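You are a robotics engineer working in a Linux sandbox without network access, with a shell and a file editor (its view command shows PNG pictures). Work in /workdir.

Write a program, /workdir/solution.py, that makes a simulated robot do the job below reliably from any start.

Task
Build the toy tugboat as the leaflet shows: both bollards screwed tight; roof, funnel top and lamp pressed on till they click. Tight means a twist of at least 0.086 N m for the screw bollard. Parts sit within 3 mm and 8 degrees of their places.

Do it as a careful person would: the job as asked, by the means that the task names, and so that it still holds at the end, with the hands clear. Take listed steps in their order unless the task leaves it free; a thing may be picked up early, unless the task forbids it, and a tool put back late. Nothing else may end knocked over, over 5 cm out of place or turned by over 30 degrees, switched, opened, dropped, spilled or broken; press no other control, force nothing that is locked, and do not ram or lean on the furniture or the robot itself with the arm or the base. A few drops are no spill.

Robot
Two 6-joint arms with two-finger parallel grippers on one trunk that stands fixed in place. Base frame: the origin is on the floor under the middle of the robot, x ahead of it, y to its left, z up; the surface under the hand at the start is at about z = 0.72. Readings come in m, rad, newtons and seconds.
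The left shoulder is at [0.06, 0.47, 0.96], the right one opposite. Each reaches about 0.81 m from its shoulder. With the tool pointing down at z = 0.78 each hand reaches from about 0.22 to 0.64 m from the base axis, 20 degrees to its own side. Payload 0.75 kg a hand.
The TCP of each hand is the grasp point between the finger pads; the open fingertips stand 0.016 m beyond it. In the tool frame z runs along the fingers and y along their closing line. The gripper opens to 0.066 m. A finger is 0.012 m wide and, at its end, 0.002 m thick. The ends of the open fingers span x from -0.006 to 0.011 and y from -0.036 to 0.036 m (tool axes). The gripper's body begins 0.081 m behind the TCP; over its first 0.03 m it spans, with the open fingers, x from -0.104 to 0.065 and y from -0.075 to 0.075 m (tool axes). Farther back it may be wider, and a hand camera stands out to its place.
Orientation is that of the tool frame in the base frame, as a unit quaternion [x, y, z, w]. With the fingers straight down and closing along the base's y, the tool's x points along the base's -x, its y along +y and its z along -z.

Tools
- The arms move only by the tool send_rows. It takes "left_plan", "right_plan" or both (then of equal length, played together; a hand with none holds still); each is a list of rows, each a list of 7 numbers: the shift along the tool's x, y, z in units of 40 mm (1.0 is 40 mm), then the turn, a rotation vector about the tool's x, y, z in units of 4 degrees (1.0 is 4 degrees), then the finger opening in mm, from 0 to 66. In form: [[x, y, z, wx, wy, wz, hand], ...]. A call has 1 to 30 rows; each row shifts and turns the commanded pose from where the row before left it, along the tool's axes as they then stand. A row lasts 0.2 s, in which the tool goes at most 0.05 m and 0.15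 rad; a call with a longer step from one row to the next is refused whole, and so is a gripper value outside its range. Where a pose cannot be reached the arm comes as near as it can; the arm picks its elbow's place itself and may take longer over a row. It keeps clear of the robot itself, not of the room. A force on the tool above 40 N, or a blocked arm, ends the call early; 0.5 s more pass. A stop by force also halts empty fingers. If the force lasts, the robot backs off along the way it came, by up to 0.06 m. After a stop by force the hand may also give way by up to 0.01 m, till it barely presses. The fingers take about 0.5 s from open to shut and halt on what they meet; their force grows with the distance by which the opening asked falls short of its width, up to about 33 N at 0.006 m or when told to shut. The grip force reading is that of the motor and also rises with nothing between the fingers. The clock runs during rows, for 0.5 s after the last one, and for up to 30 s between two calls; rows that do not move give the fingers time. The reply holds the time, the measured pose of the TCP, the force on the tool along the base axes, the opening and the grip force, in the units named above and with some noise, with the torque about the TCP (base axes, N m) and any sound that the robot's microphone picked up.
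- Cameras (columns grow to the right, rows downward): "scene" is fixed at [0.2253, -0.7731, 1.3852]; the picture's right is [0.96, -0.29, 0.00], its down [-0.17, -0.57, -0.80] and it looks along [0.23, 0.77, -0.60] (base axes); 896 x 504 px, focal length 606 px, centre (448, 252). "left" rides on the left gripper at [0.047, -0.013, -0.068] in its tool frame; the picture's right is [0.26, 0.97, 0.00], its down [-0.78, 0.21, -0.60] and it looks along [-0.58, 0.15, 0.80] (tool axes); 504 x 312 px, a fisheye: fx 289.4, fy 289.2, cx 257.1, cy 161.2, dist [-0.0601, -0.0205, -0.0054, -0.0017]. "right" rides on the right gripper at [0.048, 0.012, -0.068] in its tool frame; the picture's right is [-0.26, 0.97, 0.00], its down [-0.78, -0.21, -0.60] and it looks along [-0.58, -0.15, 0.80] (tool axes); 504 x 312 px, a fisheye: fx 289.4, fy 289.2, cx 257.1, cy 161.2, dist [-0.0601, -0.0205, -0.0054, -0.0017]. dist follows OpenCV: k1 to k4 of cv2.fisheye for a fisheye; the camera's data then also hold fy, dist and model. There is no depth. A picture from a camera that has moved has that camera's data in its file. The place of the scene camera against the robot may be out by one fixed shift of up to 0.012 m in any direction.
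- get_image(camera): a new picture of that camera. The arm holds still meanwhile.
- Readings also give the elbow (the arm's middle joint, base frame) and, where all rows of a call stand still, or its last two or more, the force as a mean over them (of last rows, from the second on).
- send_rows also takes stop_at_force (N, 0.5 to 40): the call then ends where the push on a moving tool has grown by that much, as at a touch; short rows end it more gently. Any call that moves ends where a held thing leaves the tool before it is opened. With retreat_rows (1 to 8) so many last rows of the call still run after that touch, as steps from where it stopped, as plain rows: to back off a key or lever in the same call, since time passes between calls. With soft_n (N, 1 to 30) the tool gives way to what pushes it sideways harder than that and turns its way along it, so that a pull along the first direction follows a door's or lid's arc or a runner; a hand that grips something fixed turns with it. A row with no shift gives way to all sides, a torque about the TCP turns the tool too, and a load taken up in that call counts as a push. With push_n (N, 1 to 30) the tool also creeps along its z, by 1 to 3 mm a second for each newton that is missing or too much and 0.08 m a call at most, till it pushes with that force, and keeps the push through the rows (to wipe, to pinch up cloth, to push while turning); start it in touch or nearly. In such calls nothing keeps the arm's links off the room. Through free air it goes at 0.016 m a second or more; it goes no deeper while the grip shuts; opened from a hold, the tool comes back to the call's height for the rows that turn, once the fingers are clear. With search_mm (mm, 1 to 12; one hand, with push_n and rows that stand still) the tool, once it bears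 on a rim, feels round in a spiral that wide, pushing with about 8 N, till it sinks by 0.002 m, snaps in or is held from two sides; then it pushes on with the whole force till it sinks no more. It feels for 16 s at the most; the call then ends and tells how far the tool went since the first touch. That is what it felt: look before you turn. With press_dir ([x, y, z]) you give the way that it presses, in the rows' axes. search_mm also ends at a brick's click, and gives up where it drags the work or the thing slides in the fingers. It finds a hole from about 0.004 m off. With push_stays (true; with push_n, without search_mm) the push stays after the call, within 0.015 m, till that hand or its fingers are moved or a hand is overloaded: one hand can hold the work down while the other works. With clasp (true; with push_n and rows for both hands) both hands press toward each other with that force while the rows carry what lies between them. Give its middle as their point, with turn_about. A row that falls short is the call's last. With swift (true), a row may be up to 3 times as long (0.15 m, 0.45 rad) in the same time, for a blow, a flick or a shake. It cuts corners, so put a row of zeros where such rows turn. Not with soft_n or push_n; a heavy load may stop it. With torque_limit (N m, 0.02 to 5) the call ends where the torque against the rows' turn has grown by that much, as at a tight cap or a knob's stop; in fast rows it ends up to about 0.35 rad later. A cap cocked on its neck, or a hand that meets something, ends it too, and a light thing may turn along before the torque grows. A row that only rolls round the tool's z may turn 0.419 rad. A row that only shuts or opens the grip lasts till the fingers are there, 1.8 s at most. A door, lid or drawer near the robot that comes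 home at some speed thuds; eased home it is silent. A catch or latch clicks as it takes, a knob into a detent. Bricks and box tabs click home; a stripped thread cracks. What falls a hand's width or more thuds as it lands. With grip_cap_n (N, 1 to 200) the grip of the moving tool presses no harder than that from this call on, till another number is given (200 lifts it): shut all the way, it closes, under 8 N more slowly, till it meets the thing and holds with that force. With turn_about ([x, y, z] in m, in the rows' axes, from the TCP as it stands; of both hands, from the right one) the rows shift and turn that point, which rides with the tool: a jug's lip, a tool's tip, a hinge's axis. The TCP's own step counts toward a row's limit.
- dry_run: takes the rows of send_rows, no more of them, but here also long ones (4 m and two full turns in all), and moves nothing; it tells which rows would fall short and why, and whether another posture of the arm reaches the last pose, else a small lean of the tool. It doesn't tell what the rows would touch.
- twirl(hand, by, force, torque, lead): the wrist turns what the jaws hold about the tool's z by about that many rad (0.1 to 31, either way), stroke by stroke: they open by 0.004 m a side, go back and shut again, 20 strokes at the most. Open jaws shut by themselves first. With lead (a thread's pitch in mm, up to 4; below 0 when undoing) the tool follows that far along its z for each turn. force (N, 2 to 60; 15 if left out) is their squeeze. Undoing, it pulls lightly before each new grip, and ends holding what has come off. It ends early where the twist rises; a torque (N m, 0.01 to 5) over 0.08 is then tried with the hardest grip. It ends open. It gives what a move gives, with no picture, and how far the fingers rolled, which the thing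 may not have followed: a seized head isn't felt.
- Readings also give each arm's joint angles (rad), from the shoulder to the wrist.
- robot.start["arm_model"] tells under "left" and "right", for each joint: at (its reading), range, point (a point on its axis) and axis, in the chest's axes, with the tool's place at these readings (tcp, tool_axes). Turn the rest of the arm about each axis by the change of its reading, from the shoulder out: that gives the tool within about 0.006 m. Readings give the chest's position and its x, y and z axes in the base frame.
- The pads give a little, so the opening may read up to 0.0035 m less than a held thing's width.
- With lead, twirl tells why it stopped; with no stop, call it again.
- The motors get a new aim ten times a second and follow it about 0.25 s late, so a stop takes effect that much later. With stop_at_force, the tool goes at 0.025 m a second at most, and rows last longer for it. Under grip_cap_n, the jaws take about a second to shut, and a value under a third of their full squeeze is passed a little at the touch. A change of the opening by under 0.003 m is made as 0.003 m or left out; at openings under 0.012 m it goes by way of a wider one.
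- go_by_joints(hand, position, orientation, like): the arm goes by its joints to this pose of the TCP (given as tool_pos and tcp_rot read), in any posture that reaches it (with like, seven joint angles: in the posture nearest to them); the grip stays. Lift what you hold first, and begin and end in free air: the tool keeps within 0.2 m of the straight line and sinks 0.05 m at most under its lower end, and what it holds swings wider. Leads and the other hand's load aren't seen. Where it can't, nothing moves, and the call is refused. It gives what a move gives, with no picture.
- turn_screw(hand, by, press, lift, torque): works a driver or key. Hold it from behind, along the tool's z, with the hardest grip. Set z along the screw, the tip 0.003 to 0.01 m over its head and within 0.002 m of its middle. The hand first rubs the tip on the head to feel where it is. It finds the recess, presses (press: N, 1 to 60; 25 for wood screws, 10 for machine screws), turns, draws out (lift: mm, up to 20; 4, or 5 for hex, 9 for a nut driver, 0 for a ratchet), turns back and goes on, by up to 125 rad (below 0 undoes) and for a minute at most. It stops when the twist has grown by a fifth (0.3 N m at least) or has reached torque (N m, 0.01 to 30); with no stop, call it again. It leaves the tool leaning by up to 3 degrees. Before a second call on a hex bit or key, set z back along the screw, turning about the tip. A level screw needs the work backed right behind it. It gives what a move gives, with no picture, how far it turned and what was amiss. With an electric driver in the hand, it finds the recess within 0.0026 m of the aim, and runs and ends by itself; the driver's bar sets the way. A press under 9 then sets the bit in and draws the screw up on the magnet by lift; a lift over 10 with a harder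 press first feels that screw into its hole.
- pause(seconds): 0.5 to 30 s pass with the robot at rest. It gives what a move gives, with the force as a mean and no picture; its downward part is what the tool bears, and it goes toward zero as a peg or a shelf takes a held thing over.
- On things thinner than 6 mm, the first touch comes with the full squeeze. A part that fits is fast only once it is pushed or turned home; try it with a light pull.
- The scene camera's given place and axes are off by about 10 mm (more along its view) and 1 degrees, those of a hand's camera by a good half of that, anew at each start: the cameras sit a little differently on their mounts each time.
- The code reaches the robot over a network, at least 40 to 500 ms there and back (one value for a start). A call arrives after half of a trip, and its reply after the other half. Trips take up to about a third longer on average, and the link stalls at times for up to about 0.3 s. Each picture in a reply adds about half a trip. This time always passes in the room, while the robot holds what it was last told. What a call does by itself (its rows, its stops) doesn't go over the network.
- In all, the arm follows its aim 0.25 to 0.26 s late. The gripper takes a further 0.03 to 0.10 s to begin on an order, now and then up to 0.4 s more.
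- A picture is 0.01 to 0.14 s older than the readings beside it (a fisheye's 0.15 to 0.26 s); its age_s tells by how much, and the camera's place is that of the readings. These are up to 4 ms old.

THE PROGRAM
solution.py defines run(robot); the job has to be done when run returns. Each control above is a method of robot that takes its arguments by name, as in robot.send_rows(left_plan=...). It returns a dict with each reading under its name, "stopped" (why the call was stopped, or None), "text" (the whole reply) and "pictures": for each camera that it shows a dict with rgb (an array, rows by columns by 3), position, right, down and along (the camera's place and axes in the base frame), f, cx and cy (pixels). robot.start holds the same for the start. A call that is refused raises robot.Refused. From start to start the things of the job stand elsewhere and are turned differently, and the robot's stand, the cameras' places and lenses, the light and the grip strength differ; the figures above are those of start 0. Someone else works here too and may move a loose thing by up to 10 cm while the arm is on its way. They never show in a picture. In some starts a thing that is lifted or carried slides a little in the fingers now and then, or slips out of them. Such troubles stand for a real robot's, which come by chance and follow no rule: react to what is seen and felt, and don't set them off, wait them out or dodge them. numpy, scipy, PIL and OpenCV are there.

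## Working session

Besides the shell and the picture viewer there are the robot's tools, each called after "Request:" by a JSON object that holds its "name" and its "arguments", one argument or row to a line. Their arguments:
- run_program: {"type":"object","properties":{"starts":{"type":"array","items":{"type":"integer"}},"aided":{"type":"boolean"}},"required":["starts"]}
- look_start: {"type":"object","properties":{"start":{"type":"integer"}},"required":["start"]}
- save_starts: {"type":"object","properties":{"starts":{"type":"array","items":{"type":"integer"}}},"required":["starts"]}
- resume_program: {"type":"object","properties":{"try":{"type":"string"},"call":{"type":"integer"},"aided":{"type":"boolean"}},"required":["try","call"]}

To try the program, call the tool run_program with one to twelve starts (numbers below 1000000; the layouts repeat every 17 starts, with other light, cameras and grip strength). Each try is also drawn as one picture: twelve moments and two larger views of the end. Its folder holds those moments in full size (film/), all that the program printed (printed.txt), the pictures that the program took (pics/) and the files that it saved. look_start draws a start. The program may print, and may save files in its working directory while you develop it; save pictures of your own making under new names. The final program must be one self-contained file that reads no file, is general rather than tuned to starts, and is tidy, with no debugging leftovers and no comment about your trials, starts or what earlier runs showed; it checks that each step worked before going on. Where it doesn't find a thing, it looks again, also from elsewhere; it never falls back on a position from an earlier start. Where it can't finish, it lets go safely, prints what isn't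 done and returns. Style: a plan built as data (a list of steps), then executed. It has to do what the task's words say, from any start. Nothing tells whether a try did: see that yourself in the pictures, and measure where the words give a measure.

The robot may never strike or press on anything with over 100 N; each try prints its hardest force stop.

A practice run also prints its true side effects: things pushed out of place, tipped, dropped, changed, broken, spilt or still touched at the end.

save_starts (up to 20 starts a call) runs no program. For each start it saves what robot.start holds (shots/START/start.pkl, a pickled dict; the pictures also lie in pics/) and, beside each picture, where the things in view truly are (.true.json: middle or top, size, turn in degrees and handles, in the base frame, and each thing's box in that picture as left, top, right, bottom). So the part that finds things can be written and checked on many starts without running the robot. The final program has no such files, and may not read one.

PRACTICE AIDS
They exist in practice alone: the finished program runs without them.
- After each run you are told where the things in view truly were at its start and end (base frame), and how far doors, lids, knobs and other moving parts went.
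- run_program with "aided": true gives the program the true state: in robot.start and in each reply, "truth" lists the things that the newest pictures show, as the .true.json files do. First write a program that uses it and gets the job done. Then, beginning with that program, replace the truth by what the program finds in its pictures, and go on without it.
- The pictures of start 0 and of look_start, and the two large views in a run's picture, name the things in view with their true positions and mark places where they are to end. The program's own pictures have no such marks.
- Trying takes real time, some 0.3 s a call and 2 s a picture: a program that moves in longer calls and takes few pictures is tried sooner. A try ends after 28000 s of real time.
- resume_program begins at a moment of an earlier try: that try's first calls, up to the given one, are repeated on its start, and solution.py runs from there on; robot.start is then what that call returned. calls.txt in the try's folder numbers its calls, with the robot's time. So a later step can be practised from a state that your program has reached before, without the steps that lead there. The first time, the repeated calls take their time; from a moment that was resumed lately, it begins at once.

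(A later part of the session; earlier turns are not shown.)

Request:
{"name": "run_program", "arguments": {
  "starts": [35,36,37,38,39,40,43,46,49,50],
  "aided": true
}}

```text
start 35: the program ran to its end; ended at 2068 s after 1068 calls; force stops 0; side effects: none; picture: runs/033_start35/film.png
truly, at the start (base frame, m): ballast weight middle [0.569, 0.376, 0.738], turned 92.0 degrees; ballast weight middle [0.345, 0.267, 0.738], turned 82.0 degrees; toy tug deck middle [0.355, 0.035, 0.737], turned -89.0 degrees; toy tug cabin middle [0.582, -0.277, 0.771], turned 68.0 degrees; wheelhouse middle [0.485, -0.17, 0.746], turned -88.0 degrees; red funnel ring middle [0.389, -0.212, 0.735], turned -137.0 degrees; white funnel ring middle [0.287, -0.132, 0.735], turned -12.0 degrees; red funnel ring middle [0.374, -0.286, 0.735], turned 46.0 degrees; toy mast middle [0.325, -0.192, 0.761], turned -83.0 degrees; pennant middle [0.594, -0.143, 0.737], turned -27.0 degrees; life ring middle [0.356, 0.377, 0.733], turned -117.0 degrees; toy barrel middle [0.523, 0.228, 0.742], turned -24.0 degrees; life ring middle [0.411, 0.339, 0.733], turned -21.0 degrees; toy barrel middle [0.3, 0.311, 0.742], turned -54.0 degrees; paddle wheel middle [0.487, 0.299, 0.751], turned -34.0 degrees; screw bollard middle [0.285, 0.38, 0.738], turned -15.0 degrees
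truly, at the end (base frame, m): toy tug deck middle [0.51, 0.022, 0.781], turned -90.0 degrees; toy tug cabin middle [0.51, 0.022, 0.821], turned -90.0 degrees; wheelhouse middle [0.51, -0.004, 0.832], turned -90.0 degrees; red funnel ring middle [0.51, 0.048, 0.821], turned 150.0 degrees; white funnel ring middle [0.51, 0.048, 0.835], turned 34.0 degrees; red funnel ring middle [0.51, 0.048, 0.849], turned -22.0 degrees; toy mast middle [0.51, -0.004, 0.89], turned -10.0 degrees; pennant middle [0.51, 0.008, 0.892], turned -91.0 degrees; life ring middle [0.475, 0.097, 0.783], turned -138.0 degrees; toy barrel middle [0.539, -0.049, 0.792], turned -87.0 degrees; life ring middle [0.544, 0.097, 0.783], turned 66.0 degrees; toy barrel middle [0.482, -0.049, 0.792], turned 12.0 degrees; paddle wheel middle [0.509, 0.187, 0.764], turned -90.0 degrees; screw bollard middle [0.51, -0.082, 0.788], turned 112.0 degrees; screw bollard middle [0.509, 0.132, 0.788], turned -178.0 degrees; wheelhouse roof middle [0.51, -0.004, 0.858], turned 90.0 degrees
lamp: the lamp did not go in
undone [] astray []

start 36: the program ran to its end; ended at 2008 s after 1110 calls; force stops 0; side effects: none; picture: runs/033_start36/film.png
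truly, at the start (base frame, m): ballast weight middle [0.56, 0.228, 0.738], turned -50.0 degrees; ballast weight middle [0.505, 0.298, 0.738], turned 143.0 degrees; toy tug deck middle [0.305, 0.085, 0.737], turned -89.0 degrees; toy tug cabin middle [0.534, -0.188, 0.771], turned -126.0 degrees; wheelhouse middle [0.564, -0.022, 0.746], turned -97.0 degrees; red funnel ring middle [0.464, -0.098, 0.735], turned 79.0 degrees; white funnel ring middle [0.377, -0.206, 0.735], turned -84.0 degrees; red funnel ring middle [0.297, -0.239, 0.735], turned -114.0 degrees; toy mast middle [0.275, -0.142, 0.761], turned -83.0 degrees; pennant middle [0.232, -0.257, 0.737], turned 94.0 degrees; life ring middle [0.512, 0.426, 0.733], turned 161.0 degrees; toy barrel middle [0.427, 0.288, 0.742], turned -32.0 degrees; life ring middle [0.261, 0.328, 0.733], turned -161.0 degrees; toy barrel middle [0.443, 0.333, 0.742], turned 110.0 degrees; paddle wheel middle [0.342, 0.297, 0.751], turned 179.0 degrees; screw bollard middle [0.335, 0.426, 0.738], turned 132.0 degrees
truly, at the end (base frame, m): toy tug deck middle [0.459, 0.071, 0.781], turned -90.0 degrees; toy tug cabin middle [0.46, 0.071, 0.821], turned -90.0 degrees; wheelhouse middle [0.459, 0.043, 0.832], turned -90.0 degrees; red funnel ring middle [0.46, 0.097, 0.821], turned 21.0 degrees; white funnel ring middle [0.46, 0.097, 0.835], turned -165.0 degrees; red funnel ring middle [0.46, 0.097, 0.849], turned -179.0 degrees; toy mast middle [0.459, 0.043, 0.89], turned -14.0 degrees; pennant middle [0.46, 0.056, 0.892], turned -93.0 degrees; life ring middle [0.495, 0.147, 0.783], turned 132.0 degrees; toy barrel middle [0.43, 0.0, 0.792], turned 12.0 degrees; life ring middle [0.425, 0.147, 0.783], turned 173.0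 degrees; toy barrel middle [0.488, 0.0, 0.792], turned 2.0 degrees; paddle wheel middle [0.46, 0.237, 0.764], turned -90.0 degrees; screw bollard middle [0.459, 0.181, 0.788], turned 94.0 degrees; screw bollard middle [0.459, -0.033, 0.788], turned -65.0 degrees; wheelhouse roof middle [0.459, 0.043, 0.858], turned -91.0 degrees
deck: injected drop
pennant: the pennant cannot be placed as it is held
pennant: the pennant cannot be placed as it is held
lamp: the lamp did not go in
undone [] astray []

start 37: the program ran to its end; ended at 2189 s after 944 calls; force stops 0; side effects: none; picture: runs/033_start37/film.png
truly, at the start (base frame, m): ballast weight middle [0.297, 0.378, 0.738], turned -10.0 degrees; ballast weight middle [0.453, 0.274, 0.738], turned -101.0 degrees; toy tug deck middle [0.355, 0.035, 0.737], turned -89.0 degrees; toy tug cabin middle [0.575, -0.23, 0.771], turned -88.0 degrees; wheelhouse middle [0.395, -0.146, 0.746], turned -171.0 degrees; red funnel ring middle [0.281, -0.19, 0.735], turned -113.0 degrees; white funnel ring middle [0.28, -0.287, 0.735], turned 59.0 degrees; red funnel ring middle [0.608, -0.084, 0.735], turned -30.0 degrees; toy mast middle [0.325, -0.192, 0.761], turned -83.0 degrees; pennant middle [0.453, -0.162, 0.737], turned 50.0 degrees; life ring middle [0.353, 0.37, 0.733], turned -30.0 degrees; toy barrel middle [0.555, 0.247, 0.742], turned 93.0 degrees; life ring middle [0.399, 0.264, 0.733], turned 136.0 degrees; toy barrel middle [0.332, 0.286, 0.742], turned 87.0 degrees; paddle wheel middle [0.534, 0.327, 0.751], turned 25.0 degrees; screw bollard middle [0.607, 0.196, 0.738], turned -49.0 degrees
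truly, at the end (base frame, m): toy tug deck middle [0.509, 0.023, 0.781], turned -90.0 degrees; toy tug cabin middle [0.645, -0.212, 0.746], turned 110.0 degrees; wheelhouse middle [0.395, -0.146, 0.746], turned -171.0 degrees; red funnel ring middle [0.281, -0.19, 0.735], turned -113.0 degrees; white funnel ring middle [0.28, -0.287, 0.735], turned 59.0 degrees; red funnel ring middle [0.609, -0.077, 0.735], turned -27.0 degrees; toy mast middle [0.325, -0.192, 0.761], turned -83.0 degrees; pennant middle [0.453, -0.161, 0.737], turned 50.0 degrees; life ring middle [0.473, 0.099, 0.783], turned -92.0 degrees; toy barrel middle [0.481, -0.047, 0.792], turned 105.0 degrees; life ring middle [0.544, 0.099, 0.783], turned -156.0 degrees; toy barrel middle [0.539, -0.048, 0.792], turned 156.0 degrees; paddle wheel middle [0.508, 0.189, 0.764], turned -90.0 degrees; screw bollard middle [0.51, -0.081, 0.788], turned -22.0 degrees; screw bollard middle [0.508, 0.133, 0.788], turned -26.0 degrees; wheelhouse roof middle [0.489, -0.274, 0.739], turned -39.0 degrees
fore bollard: the bollard did not come tight
cabin: injected drop
cabin: there is no way to grip the cabin
cabin: there is no way to grip the cabin
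cabin: there is no way to grip the cabin
cabin: there is no way to grip the cabin
cabin: there is no way to grip the cabin
cabin: there is no way to grip the cabin
FAILED cabin Setback('cabin keeps going wrong')
undone [] astray []

start 38: the program ran to its end; ended at 1828 s after 1027 calls; force stops 0; side effects: none; picture: runs/033_start38/film.png
truly, at the start (base frame, m): ballast weight middle [0.59, 0.372, 0.738], turned 28.0 degrees; ballast weight middle [0.353, 0.279, 0.738], turned -167.0 degrees; toy tug deck middle [0.405, 0.035, 0.737], turned -89.0 degrees; toy tug cabin middle [0.625, -0.23, 0.771], turned -88.0 degrees; wheelhouse middle [0.547, -0.192, 0.746], turned -1.0 degrees; red funnel ring middle [0.455, -0.155, 0.735], turned -86.0 degrees; white funnel ring middle [0.458, -0.265, 0.735], turned 72.0 degrees; red funnel ring middle [0.404, -0.279, 0.735], turned -176.0 degrees; toy mast middle [0.375, -0.192, 0.761], turned -83.0 degrees; pennant middle [0.348, -0.243, 0.737], turned -55.0 degrees; life ring middle [0.38, 0.345, 0.733], turned -91.0 degrees; toy barrel middle [0.378, 0.234, 0.742], turned 37.0 degrees; life ring middle [0.436, 0.28, 0.733], turned 70.0 degrees; toy barrel middle [0.556, 0.32, 0.742], turned -20.0 degrees; paddle wheel middle [0.62, 0.292, 0.751], turned -18.0 degrees; screw bollard middle [0.51, 0.363, 0.738], turned -120.0 degrees
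truly, at the end (base frame, m): toy tug deck middle [0.558, 0.021, 0.781], turned -91.0 degrees; toy tug cabin middle [0.558, 0.021, 0.821], turned -91.0 degrees; wheelhouse middle [0.557, -0.007, 0.832], turned 89.0 degrees; red funnel ring middle [0.558, 0.047, 0.821], turned 0.0 degrees; white funnel ring middle [0.559, 0.047, 0.835], turned 27.0 degrees; red funnel ring middle [0.559, 0.047, 0.849], turned 120.0 degrees; toy mast middle [0.556, -0.007, 0.89], turned -128.0 degrees; pennant middle [0.557, 0.006, 0.892], turned -94.0 degrees; life ring middle [0.525, 0.097, 0.783], turned -3.0 degrees; toy barrel middle [0.529, -0.049, 0.792], turned -50.0 degrees; life ring middle [0.594, 0.097, 0.783], turned -9.0 degrees; toy barrel middle [0.586, -0.05, 0.792], turned -112.0 degrees; paddle wheel middle [0.563, 0.187, 0.764], turned -91.0 degrees; screw bollard middle [0.557, -0.083, 0.788], turned 108.0 degrees; screw bollard middle [0.561, 0.131, 0.788], turned 123.0 degrees; wheelhouse roof middle [0.557, -0.007, 0.858], turned -92.0 degrees
deck: the deck is not where it was
port life ring: injected drop
undone [] astray []

start 39: the program ran to its end; ended at 1806 s after 1047 calls; force stops 0; side effects: none; picture: runs/033_start39/film.png
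truly, at the start (base frame, m): ballast weight middle [0.552, -0.019, 0.738], turned 179.0 degrees; ballast weight middle [0.388, 0.139, 0.738], turned 5.0 degrees; toy tug deck middle [0.305, -0.115, 0.737], turned -89.0 degrees; toy tug cabin middle [0.538, -0.407, 0.771], turned 121.0 degrees; wheelhouse middle [0.435, -0.32, 0.746], turned -88.0 degrees; red funnel ring middle [0.548, -0.299, 0.735], turned -75.0 degrees; white funnel ring middle [0.355, -0.429, 0.735], turned -89.0 degrees; red funnel ring middle [0.391, -0.373, 0.735], turned -99.0 degrees; toy mast middle [0.275, -0.342, 0.761], turned -83.0 degrees; pennant middle [0.338, -0.339, 0.737], turned 134.0 degrees; life ring middle [0.405, 0.199, 0.733], turned -137.0 degrees; toy barrel middle [0.344, 0.109, 0.742], turned 0.0 degrees; life ring middle [0.28, 0.127, 0.733], turned -83.0 degrees; toy barrel middle [0.27, 0.068, 0.742], turned -95.0 degrees; paddle wheel middle [0.525, 0.165, 0.751], turned -89.0 degrees; screw bollard middle [0.501, 0.22, 0.738], turned 5.0 degrees
truly, at the end (base frame, m): toy tug deck middle [0.46, -0.126, 0.781], turned -89.0 degrees; toy tug cabin middle [0.461, -0.126, 0.821], turned -89.0 degrees; wheelhouse middle [0.461, -0.152, 0.832], turned -90.0 degrees; red funnel ring middle [0.46, -0.1, 0.821], turned -89.0 degrees; white funnel ring middle [0.46, -0.1, 0.835], turned 1.0 degrees; red funnel ring middle [0.461, -0.1, 0.849], turned -40.0 degrees; toy mast middle [0.461, -0.152, 0.89], turned -77.0 degrees; pennant middle [0.461, -0.14, 0.892], turned -89.0 degrees; life ring middle [0.424, -0.051, 0.783], turned 127.0 degrees; toy barrel middle [0.432, -0.197, 0.792], turned 28.0 degrees; life ring middle [0.495, -0.05, 0.783], turned -127.0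 degrees; toy barrel middle [0.489, -0.197, 0.792], turned 175.0 degrees; paddle wheel middle [0.46, 0.039, 0.764], turned -90.0 degrees; screw bollard middle [0.46, -0.016, 0.788], turned 10.0 degrees; screw bollard middle [0.461, -0.23, 0.788], turned -106.0 degrees; wheelhouse roof middle [0.461, -0.152, 0.857], turned -90.0 degrees
port barrel: the barrel is not where it was
undone [] astray []

start 40: the program ran to its end; ended at 2809 s after 1297 calls; force stops 0; side effects: none; picture: runs/033_start40/film.png
truly, at the start (base frame, m): ballast weight middle [0.439, 0.4, 0.738], turned -72.0 degrees; ballast weight middle [0.494, 0.351, 0.738], turned 28.0 degrees; toy tug deck middle [0.355, 0.085, 0.737], turned -89.0 degrees; toy tug cabin middle [0.604, -0.178, 0.771], turned 75.0 degrees; wheelhouse middle [0.316, -0.208, 0.746], turned 53.0 degrees; red funnel ring middle [0.603, 0.049, 0.735], turned 18.0 degrees; white funnel ring middle [0.422, -0.245, 0.735], turned 5.0 degrees; red funnel ring middle [0.418, -0.161, 0.735], turned -124.0 degrees; toy mast middle [0.325, -0.142, 0.761], turned -83.0 degrees; pennant middle [0.31, -0.073, 0.737], turned -3.0 degrees; life ring middle [0.33, 0.395, 0.733], turned -91.0 degrees; toy barrel middle [0.38, 0.268, 0.742], turned -95.0 degrees; life ring middle [0.344, 0.335, 0.733], turned 62.0 degrees; toy barrel middle [0.297, 0.308, 0.742], turned -17.0 degrees; paddle wheel middle [0.55, 0.337, 0.751], turned 1.0 degrees; screw bollard middle [0.611, 0.42, 0.738], turned 32.0 degrees
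truly, at the end (base frame, m): toy tug deck middle [0.509, 0.072, 0.781], turned -91.0 degrees; toy tug cabin middle [0.509, 0.071, 0.821], turned -91.0 degrees; wheelhouse middle [0.509, 0.044, 0.832], turned -91.0 degrees; red funnel ring middle [0.509, 0.097, 0.821], turned -50.0 degrees; white funnel ring middle [0.51, 0.097, 0.835], turned -59.0 degrees; red funnel ring middle [0.51, 0.097, 0.849], turned 10.0 degrees; toy mast middle [0.509, 0.044, 0.89], turned -54.0 degrees; pennant middle [0.51, 0.055, 0.892], turned -91.0 degrees; life ring middle [0.476, 0.148, 0.783], turned -121.0 degrees; toy barrel middle [0.537, 0.0, 0.792], turned -25.0 degrees; life ring middle [0.546, 0.146, 0.783], turned -41.0 degrees; toy barrel middle [0.479, 0.001, 0.792], turned 83.0 degrees; paddle wheel middle [0.513, 0.236, 0.764], turned -91.0 degrees; screw bollard middle [0.508, -0.033, 0.788], turned 23.0 degrees; screw bollard middle [0.511, 0.181, 0.788], turned -134.0 degrees; wheelhouse roof middle [0.509, 0.044, 0.857], turned -91.0 degrees
clearing the way: injected drop
deck: the deck is not where it was
fore bollard: the bollard did not come tight
undone [] astray []

start 43: the program ran to its end; ended at 1811 s after 1035 calls; force stops 0; side effects: none; picture: runs/033_start43/film.png
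truly, at the start (base frame, m): ballast weight middle [0.485, 0.345, 0.738], turned -84.0 degrees; ballast weight middle [0.388, 0.292, 0.738], turned -60.0 degrees; toy tug deck middle [0.355, 0.035, 0.737], turned -89.0 degrees; toy tug cabin middle [0.575, -0.177, 0.771], turned 2.0 degrees; wheelhouse middle [0.485, -0.17, 0.746], turned -88.0 degrees; red funnel ring middle [0.369, -0.176, 0.735], turned -112.0 degrees; white funnel ring middle [0.556, -0.26, 0.735], turned -56.0 degrees; red funnel ring middle [0.615, -0.099, 0.735], turned -7.0 degrees; toy mast middle [0.325, -0.192, 0.761], turned -83.0 degrees; pennant middle [0.623, -0.274, 0.737], turned -155.0 degrees; life ring middle [0.589, 0.374, 0.733], turned -103.0 degrees; toy barrel middle [0.547, 0.226, 0.742], turned 28.0 degrees; life ring middle [0.33, 0.277, 0.733], turned -83.0 degrees; toy barrel middle [0.324, 0.197, 0.742], turned 66.0 degrees; paddle wheel middle [0.575, 0.315, 0.751], turned -89.0 degrees; screw bollard middle [0.363, 0.348, 0.738], turned -126.0 degrees
truly, at the end (base frame, m): toy tug deck middle [0.51, 0.023, 0.781], turned -90.0 degrees; toy tug cabin middle [0.509, 0.022, 0.821], turned -90.0 degrees; wheelhouse middle [0.51, -0.005, 0.832], turned -90.0 degrees; red funnel ring middle [0.509, 0.048, 0.849], turned 148.0 degrees; white funnel ring middle [0.509, 0.048, 0.835], turned -86.0 degrees; red funnel ring middle [0.509, 0.048, 0.821], turned -15.0 degrees; toy mast middle [0.51, -0.004, 0.89], turned -146.0 degrees; pennant middle [0.511, 0.008, 0.892], turned -93.0 degrees; life ring middle [0.545, 0.098, 0.783], turned -73.0 degrees; toy barrel middle [0.48, -0.048, 0.792], turned 52.0 degrees; life ring middle [0.475, 0.099, 0.783], turned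 -99.0 degrees; toy barrel middle [0.539, -0.048, 0.792], turned -6.0 degrees; paddle wheel middle [0.51, 0.189, 0.764], turned -90.0 degrees; screw bollard middle [0.509, -0.081, 0.788], turned -8.0 degrees; screw bollard middle [0.51, 0.133, 0.788], turned 162.0 degrees; wheelhouse roof middle [0.51, -0.005, 0.858], turned -90.0 degrees
fore bollard: the bollard did not come tight
undone [] astray []

start 46: the program ran to its end; ended at 1997 s after 1133 calls; force stops 0; side effects: none; picture: runs/033_start46/film.png
truly, at the start (base frame, m): ballast weight middle [0.583, 0.328, 0.738], turned 35.0 degrees; ballast weight middle [0.597, 0.194, 0.738], turned 165.0 degrees; toy tug deck middle [0.405, -0.015, 0.737], turned -89.0 degrees; toy tug cabin middle [0.66, -0.298, 0.771], turned 9.0 degrees; wheelhouse middle [0.377, -0.192, 0.746], turned 6.0 degrees; red funnel ring middle [0.437, -0.22, 0.735], turned -82.0 degrees; white funnel ring middle [0.455, -0.329, 0.735], turned -89.0 degrees; red funnel ring middle [0.455, -0.267, 0.735], turned -95.0 degrees; toy mast middle [0.375, -0.242, 0.761], turned -83.0 degrees; pennant middle [0.378, -0.288, 0.737], turned 0.0 degrees; life ring middle [0.393, 0.318, 0.733], turned -174.0 degrees; toy barrel middle [0.55, 0.18, 0.742], turned 100.0 degrees; life ring middle [0.35, 0.262, 0.733], turned -70.0 degrees; toy barrel middle [0.474, 0.167, 0.742], turned 50.0 degrees; paddle wheel middle [0.41, 0.174, 0.751], turned -176.0 degrees; screw bollard middle [0.512, 0.3, 0.738], turned -44.0 degrees
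truly, at the end (base frame, m): toy tug deck middle [0.559, -0.026, 0.781], turned -89.0 degrees; toy tug cabin middle [0.452, 0.003, 0.796], turned -34.0 degrees; wheelhouse middle [0.377, -0.192, 0.746], turned 6.0 degrees; red funnel ring middle [0.437, -0.22, 0.735], turned -82.0 degrees; white funnel ring middle [0.455, -0.329, 0.735], turned -89.0 degrees; red funnel ring middle [0.455, -0.267, 0.735], turned -95.0 degrees; toy mast middle [0.375, -0.242, 0.761], turned -83.0 degrees; pennant middle [0.378, -0.288, 0.737], turned 0.0 degrees; life ring middle [0.594, 0.05, 0.783], turned 89.0 degrees; toy barrel middle [0.531, -0.097, 0.792], turned 145.0 degrees; life ring middle [0.524, 0.05, 0.783], turned -170.0 degrees; toy barrel middle [0.589, -0.096, 0.792], turned -2.0 degrees; paddle wheel middle [0.56, 0.139, 0.764], turned 91.0 degrees; screw bollard middle [0.56, -0.132, 0.788], turned -129.0 degrees; screw bollard middle [0.559, 0.082, 0.788], turned 59.0 degrees; wheelhouse roof middle [0.537, -0.244, 0.739], turned -46.0 degrees
deck: injected drop
aft bollard: the bollard did not come tight
port barrel: the barrel is not where it was
cabin: the right arm was stopped: stopped in row 12 (right hand): the held thing left the tool; the commanded pose is now the measured one
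cabin: there is no way to grip the cabin
cabin: there is no way to grip the cabin
cabin: there is no way to grip the cabin
cabin: there is no way to grip the cabin
cabin: there is no way to grip the cabin
cabin: there is no way to grip the cabin
FAILED cabin Setback('cabin keeps going wrong')
undone [] astray []

start 49: the program ran to its end; ended at 1934 s after 1077 calls; force stops 0; side effects: none; picture: runs/033_start49/film.png
truly, at the start (base frame, m): ballast weight middle [0.55, 0.322, 0.738], turned -166.0 degrees; ballast weight middle [0.407, 0.245, 0.738], turned 120.0 degrees; toy tug deck middle [0.305, -0.015, 0.737], turned -89.0 degrees; toy tug cabin middle [0.494, -0.349, 0.771], turned -120.0 degrees; wheelhouse middle [0.447, -0.205, 0.746], turned 62.0 degrees; red funnel ring middle [0.256, -0.322, 0.735], turned -162.0 degrees; white funnel ring middle [0.367, -0.347, 0.735], turned -133.0 degrees; red funnel ring middle [0.549, 0.001, 0.735], turned 110.0 degrees; toy mast middle [0.275, -0.242, 0.761], turned -83.0 degrees; pennant middle [0.361, -0.279, 0.737], turned -65.0 degrees; life ring middle [0.319, 0.316, 0.733], turned 165.0 degrees; toy barrel middle [0.427, 0.197, 0.742], turned 118.0 degrees; life ring middle [0.262, 0.216, 0.733], turned 175.0 degrees; toy barrel middle [0.378, 0.196, 0.742], turned 76.0 degrees; paddle wheel middle [0.525, 0.265, 0.751], turned -89.0 degrees; screw bollard middle [0.385, 0.313, 0.738], turned -92.0 degrees
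truly, at the end (base frame, m): toy tug deck middle [0.46, -0.026, 0.781], turned -92.0 degrees; toy tug cabin middle [0.46, -0.025, 0.821], turned -91.0 degrees; wheelhouse middle [0.459, -0.052, 0.832], turned 89.0 degrees; red funnel ring middle [0.461, 0.0, 0.849], turned 8.0 degrees; white funnel ring middle [0.461, 0.0, 0.835], turned 149.0 degrees; red funnel ring middle [0.461, 0.0, 0.821], turned -107.0 degrees; toy mast middle [0.459, -0.051, 0.89], turned 17.0 degrees; pennant middle [0.461, -0.039, 0.892], turned -96.0 degrees; life ring middle [0.427, 0.051, 0.783], turned -171.0 degrees; toy barrel middle [0.487, -0.097, 0.792], turned 42.0 degrees; life ring middle [0.497, 0.049, 0.783], turned 55.0 degrees; toy barrel middle [0.429, -0.096, 0.792], turned 124.0 degrees; paddle wheel middle [0.464, 0.138, 0.764], turned -91.0 degrees; screw bollard middle [0.462, 0.082, 0.788], turned -123.0 degrees; screw bollard middle [0.457, -0.132, 0.788], turned 157.0 degrees; wheelhouse roof middle [0.459, -0.052, 0.857], turned 89.0 degrees
aft ballast weight: injected drop
deck: injected drop
undone [] astray []

start 50: the program ran to its end; ended at 2257 s after 1171 calls; force stops 0; side effects: none; picture: runs/033_start50/film.png
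truly, at the start (base frame, m): ballast weight middle [0.61, 0.374, 0.738], turned -38.0 degrees; ballast weight middle [0.455, 0.238, 0.738], turned -154.0 degrees; toy tug deck middle [0.355, 0.035, 0.737], turned -89.0 degrees; toy tug cabin middle [0.575, -0.23, 0.771], turned -88.0 degrees; wheelhouse middle [0.485, -0.17, 0.746], turned -88.0 degrees; red funnel ring middle [0.609, -0.025, 0.735], turned 11.0 degrees; white funnel ring middle [0.394, -0.168, 0.735], turned 168.0 degrees; red funnel ring middle [0.405, -0.217, 0.735], turned -95.0 degrees; toy mast middle [0.325, -0.192, 0.761], turned -83.0 degrees; pennant middle [0.328, -0.238, 0.737], turned 0.0 degrees; life ring middle [0.33, 0.345, 0.733], turned -91.0 degrees; toy barrel middle [0.449, 0.319, 0.742], turned -101.0 degrees; life ring middle [0.33, 0.277, 0.733], turned -83.0 degrees; toy barrel middle [0.408, 0.306, 0.742], turned -166.0 degrees; paddle wheel middle [0.582, 0.265, 0.751], turned 27.0 degrees; screw bollard middle [0.52, 0.378, 0.738], turned -60.0 degrees
truly, at the end (base frame, m): toy tug deck middle [0.509, 0.022, 0.781], turned -90.0 degrees; toy tug cabin middle [0.509, 0.022, 0.821], turned -90.0 degrees; wheelhouse middle [0.508, -0.005, 0.832], turned -90.0 degrees; red funnel ring middle [0.508, 0.048, 0.849], turned -89.0 degrees; white funnel ring middle [0.508, 0.048, 0.835], turned -89.0 degrees; red funnel ring middle [0.508, 0.048, 0.821], turned -145.0 degrees; toy mast middle [0.508, -0.005, 0.89], turned -152.0 degrees; pennant middle [0.509, 0.007, 0.892], turned -94.0 degrees; life ring middle [0.475, 0.099, 0.783], turned -166.0 degrees; toy barrel middle [0.538, -0.049, 0.792], turned -56.0 degrees; life ring middle [0.544, 0.098, 0.783], turned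 35.0 degrees; toy barrel middle [0.481, -0.048, 0.792], turned -106.0 degrees; paddle wheel middle [0.511, 0.188, 0.764], turned -90.0 degrees; screw bollard middle [0.51, 0.132, 0.788], turned -111.0 degrees; screw bollard middle [0.508, -0.082, 0.788], turned -123.0 degrees; wheelhouse roof middle [0.508, -0.005, 0.858], turned -91.0 degrees
fore bollard: the left arm was stopped: stopped in row 9 (left hand): the held thing left the tool; the commanded pose is now the measured one
fore bollard: the bollard did not come tight
upper red funnel ring: the red funnel ring did not go in
undone [] astray []
```

```bash
cd /workdir; for r in runs/033*; do echo == $r; grep "!!\|time winding\|push" $r/log.txt | cut -c1-170 | uniq -f1 | head -20; done
```

```text
== runs/033_start35
 960 !! setback lamp the lamp did not go in
1068 time winding up 2068 real 3428 cpu 95
== runs/033_start36
 149 !! INJECT deck 8 [455.3 77.6 837.6]
 150 !! setback deck injected drop
 803 !! setback pennant the pennant cannot be placed as it is held
 989 !! setback lamp the lamp did not go in
1110 time winding up 2008 real 3357 cpu 91
== runs/033_start37
 483 !! setback fore bollard the bollard did not come tight
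 646 !! INJECT cabin 8 [524.3 -13.2 855.4]
 647 !! setback cabin injected drop
 886 !! setback cabin there is no way to grip the cabin
 891 !!!! FAILED cabin cabin keeps going wrong
 944 time winding up 2189 real 3111 cpu 387
== runs/033_start38
 134 !! setback deck the deck is not where it was
 587 !! INJECT life ring 1 [478.3 228.9 778.4]
 588 !! setback port life ring injected drop
1027 time winding up 1828 real 3316 cpu 81
== runs/033_start39
  78 ballast weight push right 44.23 [-1.3 -32.9 15.9] [-6.9 39.4 0.0] toll 2.14 at [3.3 -18.4 8.5]
  94   pushed 0.86 1.34 [-1.8 -1.4 1.2]
 525 !! setback port barrel the barrel is not where it was
1047 time winding up 1806 real 3511 cpu 101
== runs/033_start40
  78 red funnel ring push left 32.38 [9.7 -18.7 9.9] [0.0 40.0 0.0] toll 5.19 at [0.0 -17.4 6.5]
  92   pushed -0.27 0.94 [0.0 0.7 1.8]
 105 red funnel ring push left 28.02 [10.3 -19.0 7.2] [0.0 40.0 0.0] toll 3.28 at [0.0 -17.4 6.9]
 120   pushed -0.76 1.08 [-4.4 2.5 1.8]
 145 !! INJECT red funnel ring 15 [354.2 -80.3 769.5]
 146 !! setback clearing the way injected drop
 161 funnel top push right 33.37 [0.4 -19.1 15.2] [3.8 -21.7 0.0] toll 6.57 at [0.4 -2.5 6.7]
 176   pushed 0.04 0.76 [-3.0 -2.5 2.5]
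 189 funnel top push left 56.86 [8.6 32.9 15.9] [-11.0 -19.1 0.0] toll 6.81 at [9.2 15.9 5.8]
 203   pushed -0.50 1.80 [-2.4 1.5 1.5]
 217 funnel top push right 30.01 [1.0 -19.0 15.4] [-3.8 -21.7 0.0] toll 3.94 at [-0.4 -2.3 6.6]
 228   pushed -0.28 0.45 [-4.0 -3.8 2.0]
 241 funnel top push right 49.21 [11.7 8.8 0.1] [-6.1 -34.5 0.0] toll 7.25 at [3.2 18.0 7.6]
 253   pushed 1.75 3.27 [2.7 3.6 5.9]
 323 !! setback deck the deck is not where it was
 711 !! setback fore bollard the bollard did not come tight
1297 time winding up 2809 real 5142 cpu 278
== runs/033_start43
 463 !! setback fore bollard the bollard did not come tight
1035 time winding up 1810 real 3285 cpu 87
== runs/033_start46
  78 funnel top push right 46.34 [8.0 -34.7 13.9] [3.8 -21.7 0.0] toll 78.93 at [0.3 -1.5 6.7]
  95   pushed -2.30 11.24 [3.3 0.8 1.4]
 107 funnel top push right 44.73 [7.7 -34.6 14.2] [3.8 -21.7 0.0] toll 47.95 at [0.3 -1.6 6.7]
 117   pushed -1.96 1.96 [2.2 1.6 -0.2]
 129 funnel top push right 44.73 [7.7 -34.6 14.2] [3.8 -21.7 0.0] toll 51.51 at [0.3 -1.6 6.7]
 140   pushed -3.23 3.97 [-1.4 -1.9 0.8]
 152 funnel top push right 55.22 [11.7 -41.8 0.1] [-25.7 -30.6 0.0] toll 9.92 at [12.8 15.2 14.3]
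 165   pushed 4.17 5.84 [3.1 0.5 3.9]
 177 funnel top push right 33.37 [-4.8 -33.9 6.1] [-6.9 -39.4 0.0] toll 3.43 at [2.6 14.9 16.1]
 194   pushed 0.11 1.75 [1.3 1.0 -0.5]
 206 funnel top push right 47.93 [-2.9 -36.7 11.5] [26.8 -22.5 0.0] toll 6.81 at [-14.0 11.8 8.3]
 219   pushed 1.85 2.96 [-2.3 -0.1 5.1]
 318 !! INJECT deck 8 [566.2 -46.8 836.3]
 319 !! setback deck injected drop
 612 !! setback aft bollard the bollard did not come tight
 855 !! setback port barrel the barrel is not where it was
1051 !! setback cabin the right arm was stopped: stopped in row 12 (right hand): the held thing left the tool; the commanded pose is now the measured one
1073 !! setback cabin there is no way to grip the cabin
1078 !!!! FAILED cabin cabin keeps going wrong
1133 time winding up 1997 real 3477 cpu 251
== runs/033_start49
  78 red funnel ring push right 42.25 [-1.3 -32.9 15.9] [6.9 39.4 0.0] toll 3.10 at [-3.0 -17.0 6.0]
  95   pushed 1.44 1.05 [-4.1 -2.8 2.4]
 109 red funnel ring push left 22.98 [10.1 -18.9 8.3] [6.9 39.4 0.0] toll 2.46 at [-3.0 -17.1 6.5]
 123   pushed 1.00 2.03 [-1.1 -0.2 1.6]
 169 !! INJECT ballast weight 6 [513.9 129.6 815.4]
 170 !! setback aft ballast weight injected drop
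 271 !! INJECT deck 8 [454.7 -18.0 838.8]
 272 !! setback deck injected drop
1077 time winding up 1934 real 3170 cpu 140
== runs/033_start50
  78 red funnel ring push right 44.73 [10.1 -38.1 8.3] [-0.0 -22.0 0.0] toll 46.85 at [0.0 17.4 6.9]
  89   pushed 1.64 4.41 [-0.6 3.3 8.1]
 101 red funnel ring push right 49.19 [11.7 -41.8 0.1] [-0.0 -40.0 0.0] toll 15.03 at [0.0 17.4 6.5]
 115   pushed 3.63 1.25 [2.9 2.7 0.2]
 343 !! setback fore bollard the left arm was stopped: stopped in row 9 (left hand): the held thing left the tool; the commanded pose is now the measured one
 578 !! setback fore bollard the bollard did not come tight
 887 !! setback upper red funnel ring the red funnel ring did not go in
1171 time winding up 2257 real 4197 cpu 146
```

```bash
cd /workdir; for r in 37 40 43 46 50; do echo == $r; grep -B9 -A14 "did not come tight" runs/033_start$r/log.txt | grep -v "steer\|  look" | cut -c1-150; done
```

```text
== 37
 459       stop the right arm was stopped: stopped in row 2 (right hand): the torque grew by the amount asked; the commanded pose is now the measured 
 459     stroke 0 to go -4.44 True -0.21 [2.2 0.3] 24.30 [-4.4 -3.8 0.4]  None
 465     stroke 3 to go -4.83 False 0.13 [1.3 0.0] 24.70 [4.4 3.0 0.0] TEST None
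 473       stop the right arm was stopped: stopped in row 3 (right hand): the torque grew by the amount asked; the commanded pose is now the measured 
 473     stroke 1 to go -4.96 True -0.15 [1.2 0.4] 24.30 [-4.8 -2.6 -1.0]  None
 479     stroke 3 to go -5.35 False 0.14 [0.5 -0.0] 24.70 [5.7 3.3 -1.4] TEST None
 483 !! setback fore bollard the bollard did not come tight
 485 STEP fore bollard
 489   sits? [107.0 53.9 104.7] 1.01 -0.51 0.29 None/boat/[1.3 1.4 0.8] o0489
 492   screw right 18 10.00 [-0.1 -0.6 -0.3 -0.1 -0.1 -0.0] to go 0.00
 496       stop the right arm was stopped: stopped in row 3 (right hand): the torque grew by the amount asked; the commanded pose is now the measured 
 496     stroke 1 to go -0.13 True -0.30 [1.8 0.3] 24.30 [-0.5 -0.6 2.0]  None
 502     stroke 3 to go -0.52 False 0.16 [0.9 -0.0] 24.70 [5.3 3.1 -0.8] TEST None
 509     stroke 3 to go -0.91 False 0.23 [0.3 -0.3] 24.70 [4.3 3.7 -1.0] TEST None
 514   sits? [112.5 51.3 111.4] 0.49 -0.07 0.14 None/boat/[1.6 0.9 0.6] o0514
 514 time fore bollard 1056 real 1683 cpu 39
 514 == saved fore bollard
 514 STEP port barrel
== 40
 685       stop the right arm was stopped: stopped in row 8 (right hand): the torque grew by the amount asked; the commanded pose is now the measured 
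 685     stroke 7 to go 1.90 True -0.09 [1.4 0.0] 24.10 [1.8 2.1 -0.4]  None
 693     stroke 3 to go 1.51 False -0.04 [2.4 0.5] 24.50 [4.9 2.8 -0.4] TEST None
 700     stroke 16 to go -0.57 False 0.11 [1.9 0.6] 24.70 [-1.6 -4.8 1.6]  None
 707     stroke 16 to go -2.65 False -0.02 [2.1 0.4] 24.70 [-3.2 -4.9 2.1]  None
 711 !! setback fore bollard the bollard did not come tight
 713 STEP fore bollard
 717   sits? [114.5 55.6 112.3] 0.61 -0.64 0.45 None/boat/[0.7 0.2 -1.2] o0717
 720   screw right 14 20.00 [0.5 1.0 -0.4 0.2 -0.2 0.0] to go 0.00
 724       stop the right arm was stopped: stopped in row 10 (right hand): the torque grew by the amount asked; the commanded pose is now the measured
 724     stroke 9 to go -1.17 True -0.15 [0.6 1.0] 24.30 [0.7 1.4 3.9]  None
 730     stroke 3 to go -1.56 False 0.20 [0.8 0.7] 24.70 [6.2 3.4 -1.1] TEST None
 735   sits? [116.7 114.5 116.8] 1.04 0.10 0.31 None/boat/[1.1 0.3 -1.6] o0735
 735 time fore bollard 1684 real 3287 cpu 236
 735 == saved fore bollard
 735 STEP port barrel
 735 barrel left tilt 25.00 toll 0.98 
== 43
 433     stroke 22 to go 0.59 False 0.01 [1.6 0.5] 24.20 [-5.4 -5.2 2.6]  None
 439       stop the right arm was stopped: stopped in row 12 (right hand): the torque grew by the amount asked; the commanded pose is now the measured
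 439     stroke 10 to go -0.71 True -0.13 [1.3 -0.0] 24.60 [-0.8 -0.7 0.6]  None
 445     stroke 3 to go -1.10 False 0.04 [0.5 0.0] 24.20 [5.5 2.4 -1.5] TEST None
 452       stop the right arm was stopped: stopped in row 6 (right hand): the torque grew by the amount asked; the commanded pose is now the measured 
 452     stroke 4 to go -1.62 True -0.01 [2.1 0.3] 24.40 [-4.3 -2.8 -1.3]  None
 459     stroke 3 to go -2.01 False 0.06 [0.1 -0.0] 24.40 [6.0 3.5 -1.7] TEST None
 463 !! setback fore bollard the bollard did not come tight
 465 STEP fore bollard
 469   sits? [102.9 50.3 103.3] 2.39 -0.80 0.29 None/boat/[0.8 2.8 0.8] o0469
 472   sits? [99.8 98.2 100.8] 1.43 0.13 0.37 None/boat/[1.4 2.4 0.7] o0472
 475   screw right 20 10.00 [-1.4 -0.5 -0.1 0.0 -0.1 -0.5] to go 0.00
 481     stroke 19 to go -2.47 False 0.05 [1.3 -0.1] 24.40 [-4.3 -4.0 -0.2]  None
 487       stop the right arm was stopped: stopped in row 3 (right hand): the torque grew by the amount asked; the commanded pose is now the measured 
 487     stroke 2 to go -2.73 True -0.16 [1.6 0.9] 24.60 [-4.3 -2.3 -2.5]  None
 493     stroke 3 to go -3.12 False 0.19 [1.2 -0.3] 24.90 [4.8 2.9 -0.4] TEST None
 498   sits? [113.6 111.7 113.6] 0.97 -0.71 0.23 None/boat/[1.3 2.3 0.7] o0498
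 498 time fore bollard 917 real 1755 cpu 44
== 46
 578       stop the left arm was stopped: stopped in row 2 (left hand): the torque grew by the amount asked; the commanded pose is now the measured on
 578     stroke 0 to go -4.63 True -0.20 [1.9 0.2] 24.00 [-4.8 3.7 -0.8]  None
 584     stroke 3 to go -5.02 False 0.12 [0.9 0.4] 24.40 [4.7 -4.6 -2.0] TEST None
 590       stop the left arm was stopped: stopped in row 2 (left hand): the torque grew by the amount asked; the commanded pose is now the measured on
 590     stroke 0 to go -5.02 True -0.17 [0.5 0.2] 24.20 [-3.3 3.9 -1.2]  None
 596     stroke 3 to go -5.41 False 0.12 [0.8 0.5] 24.40 [4.4 -4.9 -3.1] TEST None
 602       stop the left arm was stopped: stopped in row 3 (left hand): the torque grew by the amount asked; the commanded pose is now the measured on
 602     stroke 0 to go -5.41 True -0.12 [0.6 0.5] 24.00 [-3.2 3.6 -1.0]  None
 608     stroke 3 to go -5.80 False 0.08 [0.5 0.3] 24.40 [4.8 -4.2 -2.2] TEST None
 612 !! setback aft bollard the bollard did not come tight
 614 STEP aft bollard
 618   sits? [116.8 118.9 116.4] 0.69 0.66 0.34 None/boat/[0.4 -0.1 0.6] o0618
 621   screw left 13 25.00 [0.1 -0.1 0.3 -0.3 -0.0 -0.0] to go 1.49
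 628       stop the left arm was stopped: stopped in row 11 (left hand): the torque grew by the amount asked; the commanded pose is now the measured o
 628     stroke 10 to go 0.19 True -0.08 [1.4 -0.3] 24.40 [1.0 0.4 4.6]  None
 634     stroke 3 to go -0.20 False 0.10 [1.7 -0.2] 24.80 [4.1 -3.4 -1.3] TEST None
 640       stop the left arm was stopped: stopped in row 3 (left hand): the torque grew by the amount asked; the commanded pose is now the measured on
 640     stroke 2 to go -0.46 True -0.08 [1.2 0.0] 24.40 [-4.2 2.3 -1.8]  None
 646     stroke 3 to go -0.85 False 0.20 [2.9 1.0] 24.80 [3.6 -3.6 -1.2] TEST None
== 50
 560       stop the right arm was stopped: stopped in row 17 (right hand): the torque grew by the amount asked; the commanded pose is now the measured
 560     stroke 14 to go -3.52 True -0.04 [0.6 -0.6] 24.80 [0.7 0.0 4.8]  None
 568     stroke 3 to go -3.91 False 0.02 [0.4 -0.1] 24.50 [5.8 4.7 -2.0] TEST None
 574       stop the right arm was stopped: stopped in row 4 (right hand): the torque grew by the amount asked; the commanded pose is now the measured 
 574     stroke 3 to go -4.30 True -0.18 [2.1 1.0] 24.10 [-3.1 -1.3 -2.0]  None
 578 !! setback fore bollard the bollard did not come tight
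 580 STEP fore bollard
 584   sits? [109.0 44.8 104.9] 1.64 -0.76 0.32 None/boat/[0.8 0.9 -1.1] o0584
 587   screw right 23 5.00 [-0.0 -1.4 -0.3 -0.0 -0.2 -0.0] to go 0.00
 593       stop the right arm was stopped: stopped in row 3 (right hand): the torque grew by the amount asked; the commanded pose is now the measured 
 593     stroke 1 to go -0.13 True -0.27 [0.6 0.6] 24.50 [-2.9 -3.4 0.0]  None
 599     stroke 3 to go -0.52 False 0.26 [0.5 0.3] 24.80 [7.9 5.3 -1.4] TEST None
 604   sits? [114.2 112.7 114.2] 0.79 -0.49 0.30 None/boat/[1.5 0.7 -1.4] o0604
 604 time fore bollard 1204 real 2314 cpu 98
 604 == saved fore bollard
 604 STEP port barrel
```

```bash
cd /workdir; for r in runs/033*; do echo == $r; grep "screw\|stroke\|did not come" $r/log.txt | grep -v "stop the" | awk '/screw/{printf "\n%s %s n%s t%s go%s:",$1,$3,$4,$5,$NF; next} /did not/{printf " FAIL"; next} {g=$6+0; if (g<4) printf " %s%s(%d,%.1f)%.2f", ($7=="True"?"S":""), (index($0,"TEST")?"T":""), $3, g, $8}'; echo; done
```

```text
== runs/033_start35

185 left n25 t0.00 go34.54: (24,3.3)0.03 (24,0.2)0.06 (24,-2.9)-0.01 S(4,-3.4)-0.17 T(3,-3.8)0.22
311 right n25 t5.00 go33.67: (24,2.5)0.04 (24,-0.7)0.07 (24,-3.8)0.06 S(4,-4.3)-0.28 T(3,-4.7)0.20
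== runs/033_start36

223 left n25 t5.00 go33.52: (24,2.3)0.05 (24,-0.8)0.04 (24,-3.9)0.07 S(5,-4.6)-0.15 T(3,-5.0)0.25
343 right n25 t5.00 go31.00: (24,2.9)0.09 (24,-0.2)-0.00 (24,-3.3)0.05 (24,-6.4)0.03 S(4,-7.0)-0.12 T(3,-7.3)0.25
== runs/033_start37

186 left n25 t5.00 go33.05: (24,1.9)0.02 (24,-1.3)0.02 (24,-4.4)0.03 S(4,-4.9)-0.15 T(3,-5.3)0.17 T(3,-5.7)0.24
313 right n22 t20.00 go34.69: (21,1.9)-0.02 (21,-0.8)0.08 S(19,-3.3)-0.17 T(3,-3.7)0.05 S(0,-3.7)-0.17 T(3,-4.0)0.09 S(0,-4.0)-0.12 T(3,-4.4)0.10 S(0,-4.4)-0.21 T(3,-4.8)0.13 S(1,-5.0)-0.15 T(3,-5.3)0.14 FAIL
492 right n18 t10.00 go0.00: S(1,-0.1)-0.30 T(3,-0.5)0.16 T(3,-0.9)0.23
== runs/033_start38

204 left n21 t20.00 go33.67: (20,2.5)-0.00 (20,-0.1)-0.01 (20,-2.7)0.02 S(11,-4.2)-0.19 T(3,-4.5)0.21
339 right n17 t25.00 go33.32: (16,2.1)-0.00 (16,0.0)-0.03 (16,-2.0)0.01 S(0,-2.0)-0.06 T(3,-2.4)-0.00 S(16,-4.5)-0.08 T(3,-4.9)0.08 S(0,-4.9)-0.22 T(3,-5.3)0.13 T(3,-5.7)0.09 S(0,-5.7)-0.12 T(3,-6.1)0.17 T(3,-6.5)0.21
== runs/033_start39

248 right n21 t25.00 go38.26: (20,2.9)-0.04 S(16,0.8)-0.23 T(3,0.4)0.18
434 right n25 t0.00 go33.85: (24,2.6)0.01 (24,-0.5)0.05 (24,-3.6)0.06 S(2,-3.9)-0.17 T(3,-4.2)0.21
== runs/033_start40

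390 left n25 t0.00 go36.70: (24,2.4)0.07 (24,-0.7)0.05 S(3,-1.1)-0.11 T(3,-1.5)0.32
511 right n17 t25.00 go34.66: S(15,4.0)-0.02 T(3,3.6)0.01 S(3,3.2)-0.00 T(3,2.8)0.06 S(7,1.9)-0.09 T(3,1.5)-0.04 (16,-0.6)0.11 (16,-2.6)-0.02 FAIL
720 right n14 t20.00 go0.00: S(9,-1.2)-0.15 T(3,-1.6)0.20
== runs/033_start43

193 left n25 t0.00 go33.58: (24,2.4)0.08 (24,-0.7)0.05 (24,-3.9)0.03 S(4,-4.4)-0.18 T(3,-4.8)0.19
319 right n23 t15.00 go32.96: S(11,3.8)-0.07 T(3,3.5)-0.00 (22,0.6)0.01 S(10,-0.7)-0.13 T(3,-1.1)0.04 S(4,-1.6)-0.01 T(3,-2.0)0.06 FAIL
475 right n20 t10.00 go0.00: (19,-2.5)0.05 S(2,-2.7)-0.16 T(3,-3.1)0.19
== runs/033_start46

404 left n15 t25.00 go35.41: (14,2.6)-0.06 (14,0.8)-0.05 (14,-1.0)-0.02 (14,-2.8)0.09 S(2,-3.1)-0.15 T(3,-3.5)0.13 T(3,-3.9)0.17 T(3,-4.2)0.13 S(0,-4.2)-0.13 T(3,-4.6)0.08 S(0,-4.6)-0.20 T(3,-5.0)0.12 S(0,-5.0)-0.17 T(3,-5.4)0.12 S(0,-5.4)-0.12 T(3,-5.8)0.08 FAIL
621 left n13 t25.00 go1.49: S(10,0.2)-0.08 T(3,-0.2)0.10 S(2,-0.5)-0.08 T(3,-0.8)0.20
706 right n19 t20.00 go34.89: (18,2.1)0.02 (18,-0.2)0.02 (18,-2.5)0.03 S(3,-2.9)-0.12 T(3,-3.3)0.15 T(3,-3.7)0.03 S(0,-3.7)-0.16 T(3,-4.1)0.17 T(3,-4.5)0.16 T(3,-4.9)0.25
== runs/033_start49

350 left n25 t0.00 go33.49: (24,2.3)0.01 (24,-0.8)0.04 (24,-4.0)0.06 S(4,-4.5)-0.21 T(3,-4.9)0.24
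471 right n25 t0.00 go33.40: (24,2.2)0.07 (24,-0.9)0.05 (24,-4.0)0.03 S(2,-4.3)-0.19 T(3,-4.7)0.25
== runs/033_start50

235 left n25 t5.00 go34.88: (24,3.7)0.05 (24,0.6)0.07 (24,-2.6)-0.01 S(4,-3.1)-0.18 T(3,-3.5)0.16 T(3,-3.9)0.27
410 right n23 t15.00 go33.66: S(14,3.1)-0.13 T(3,2.7)0.02 S(13,1.0)-0.05 T(3,0.6)-0.00 S(15,-1.3)-0.04 T(3,-1.7)0.03 S(14,-3.5)-0.04 T(3,-3.9)0.02 S(3,-4.3)-0.18 FAIL
587 right n23 t5.00 go0.00: S(1,-0.1)-0.27 T(3,-0.5)0.26
```

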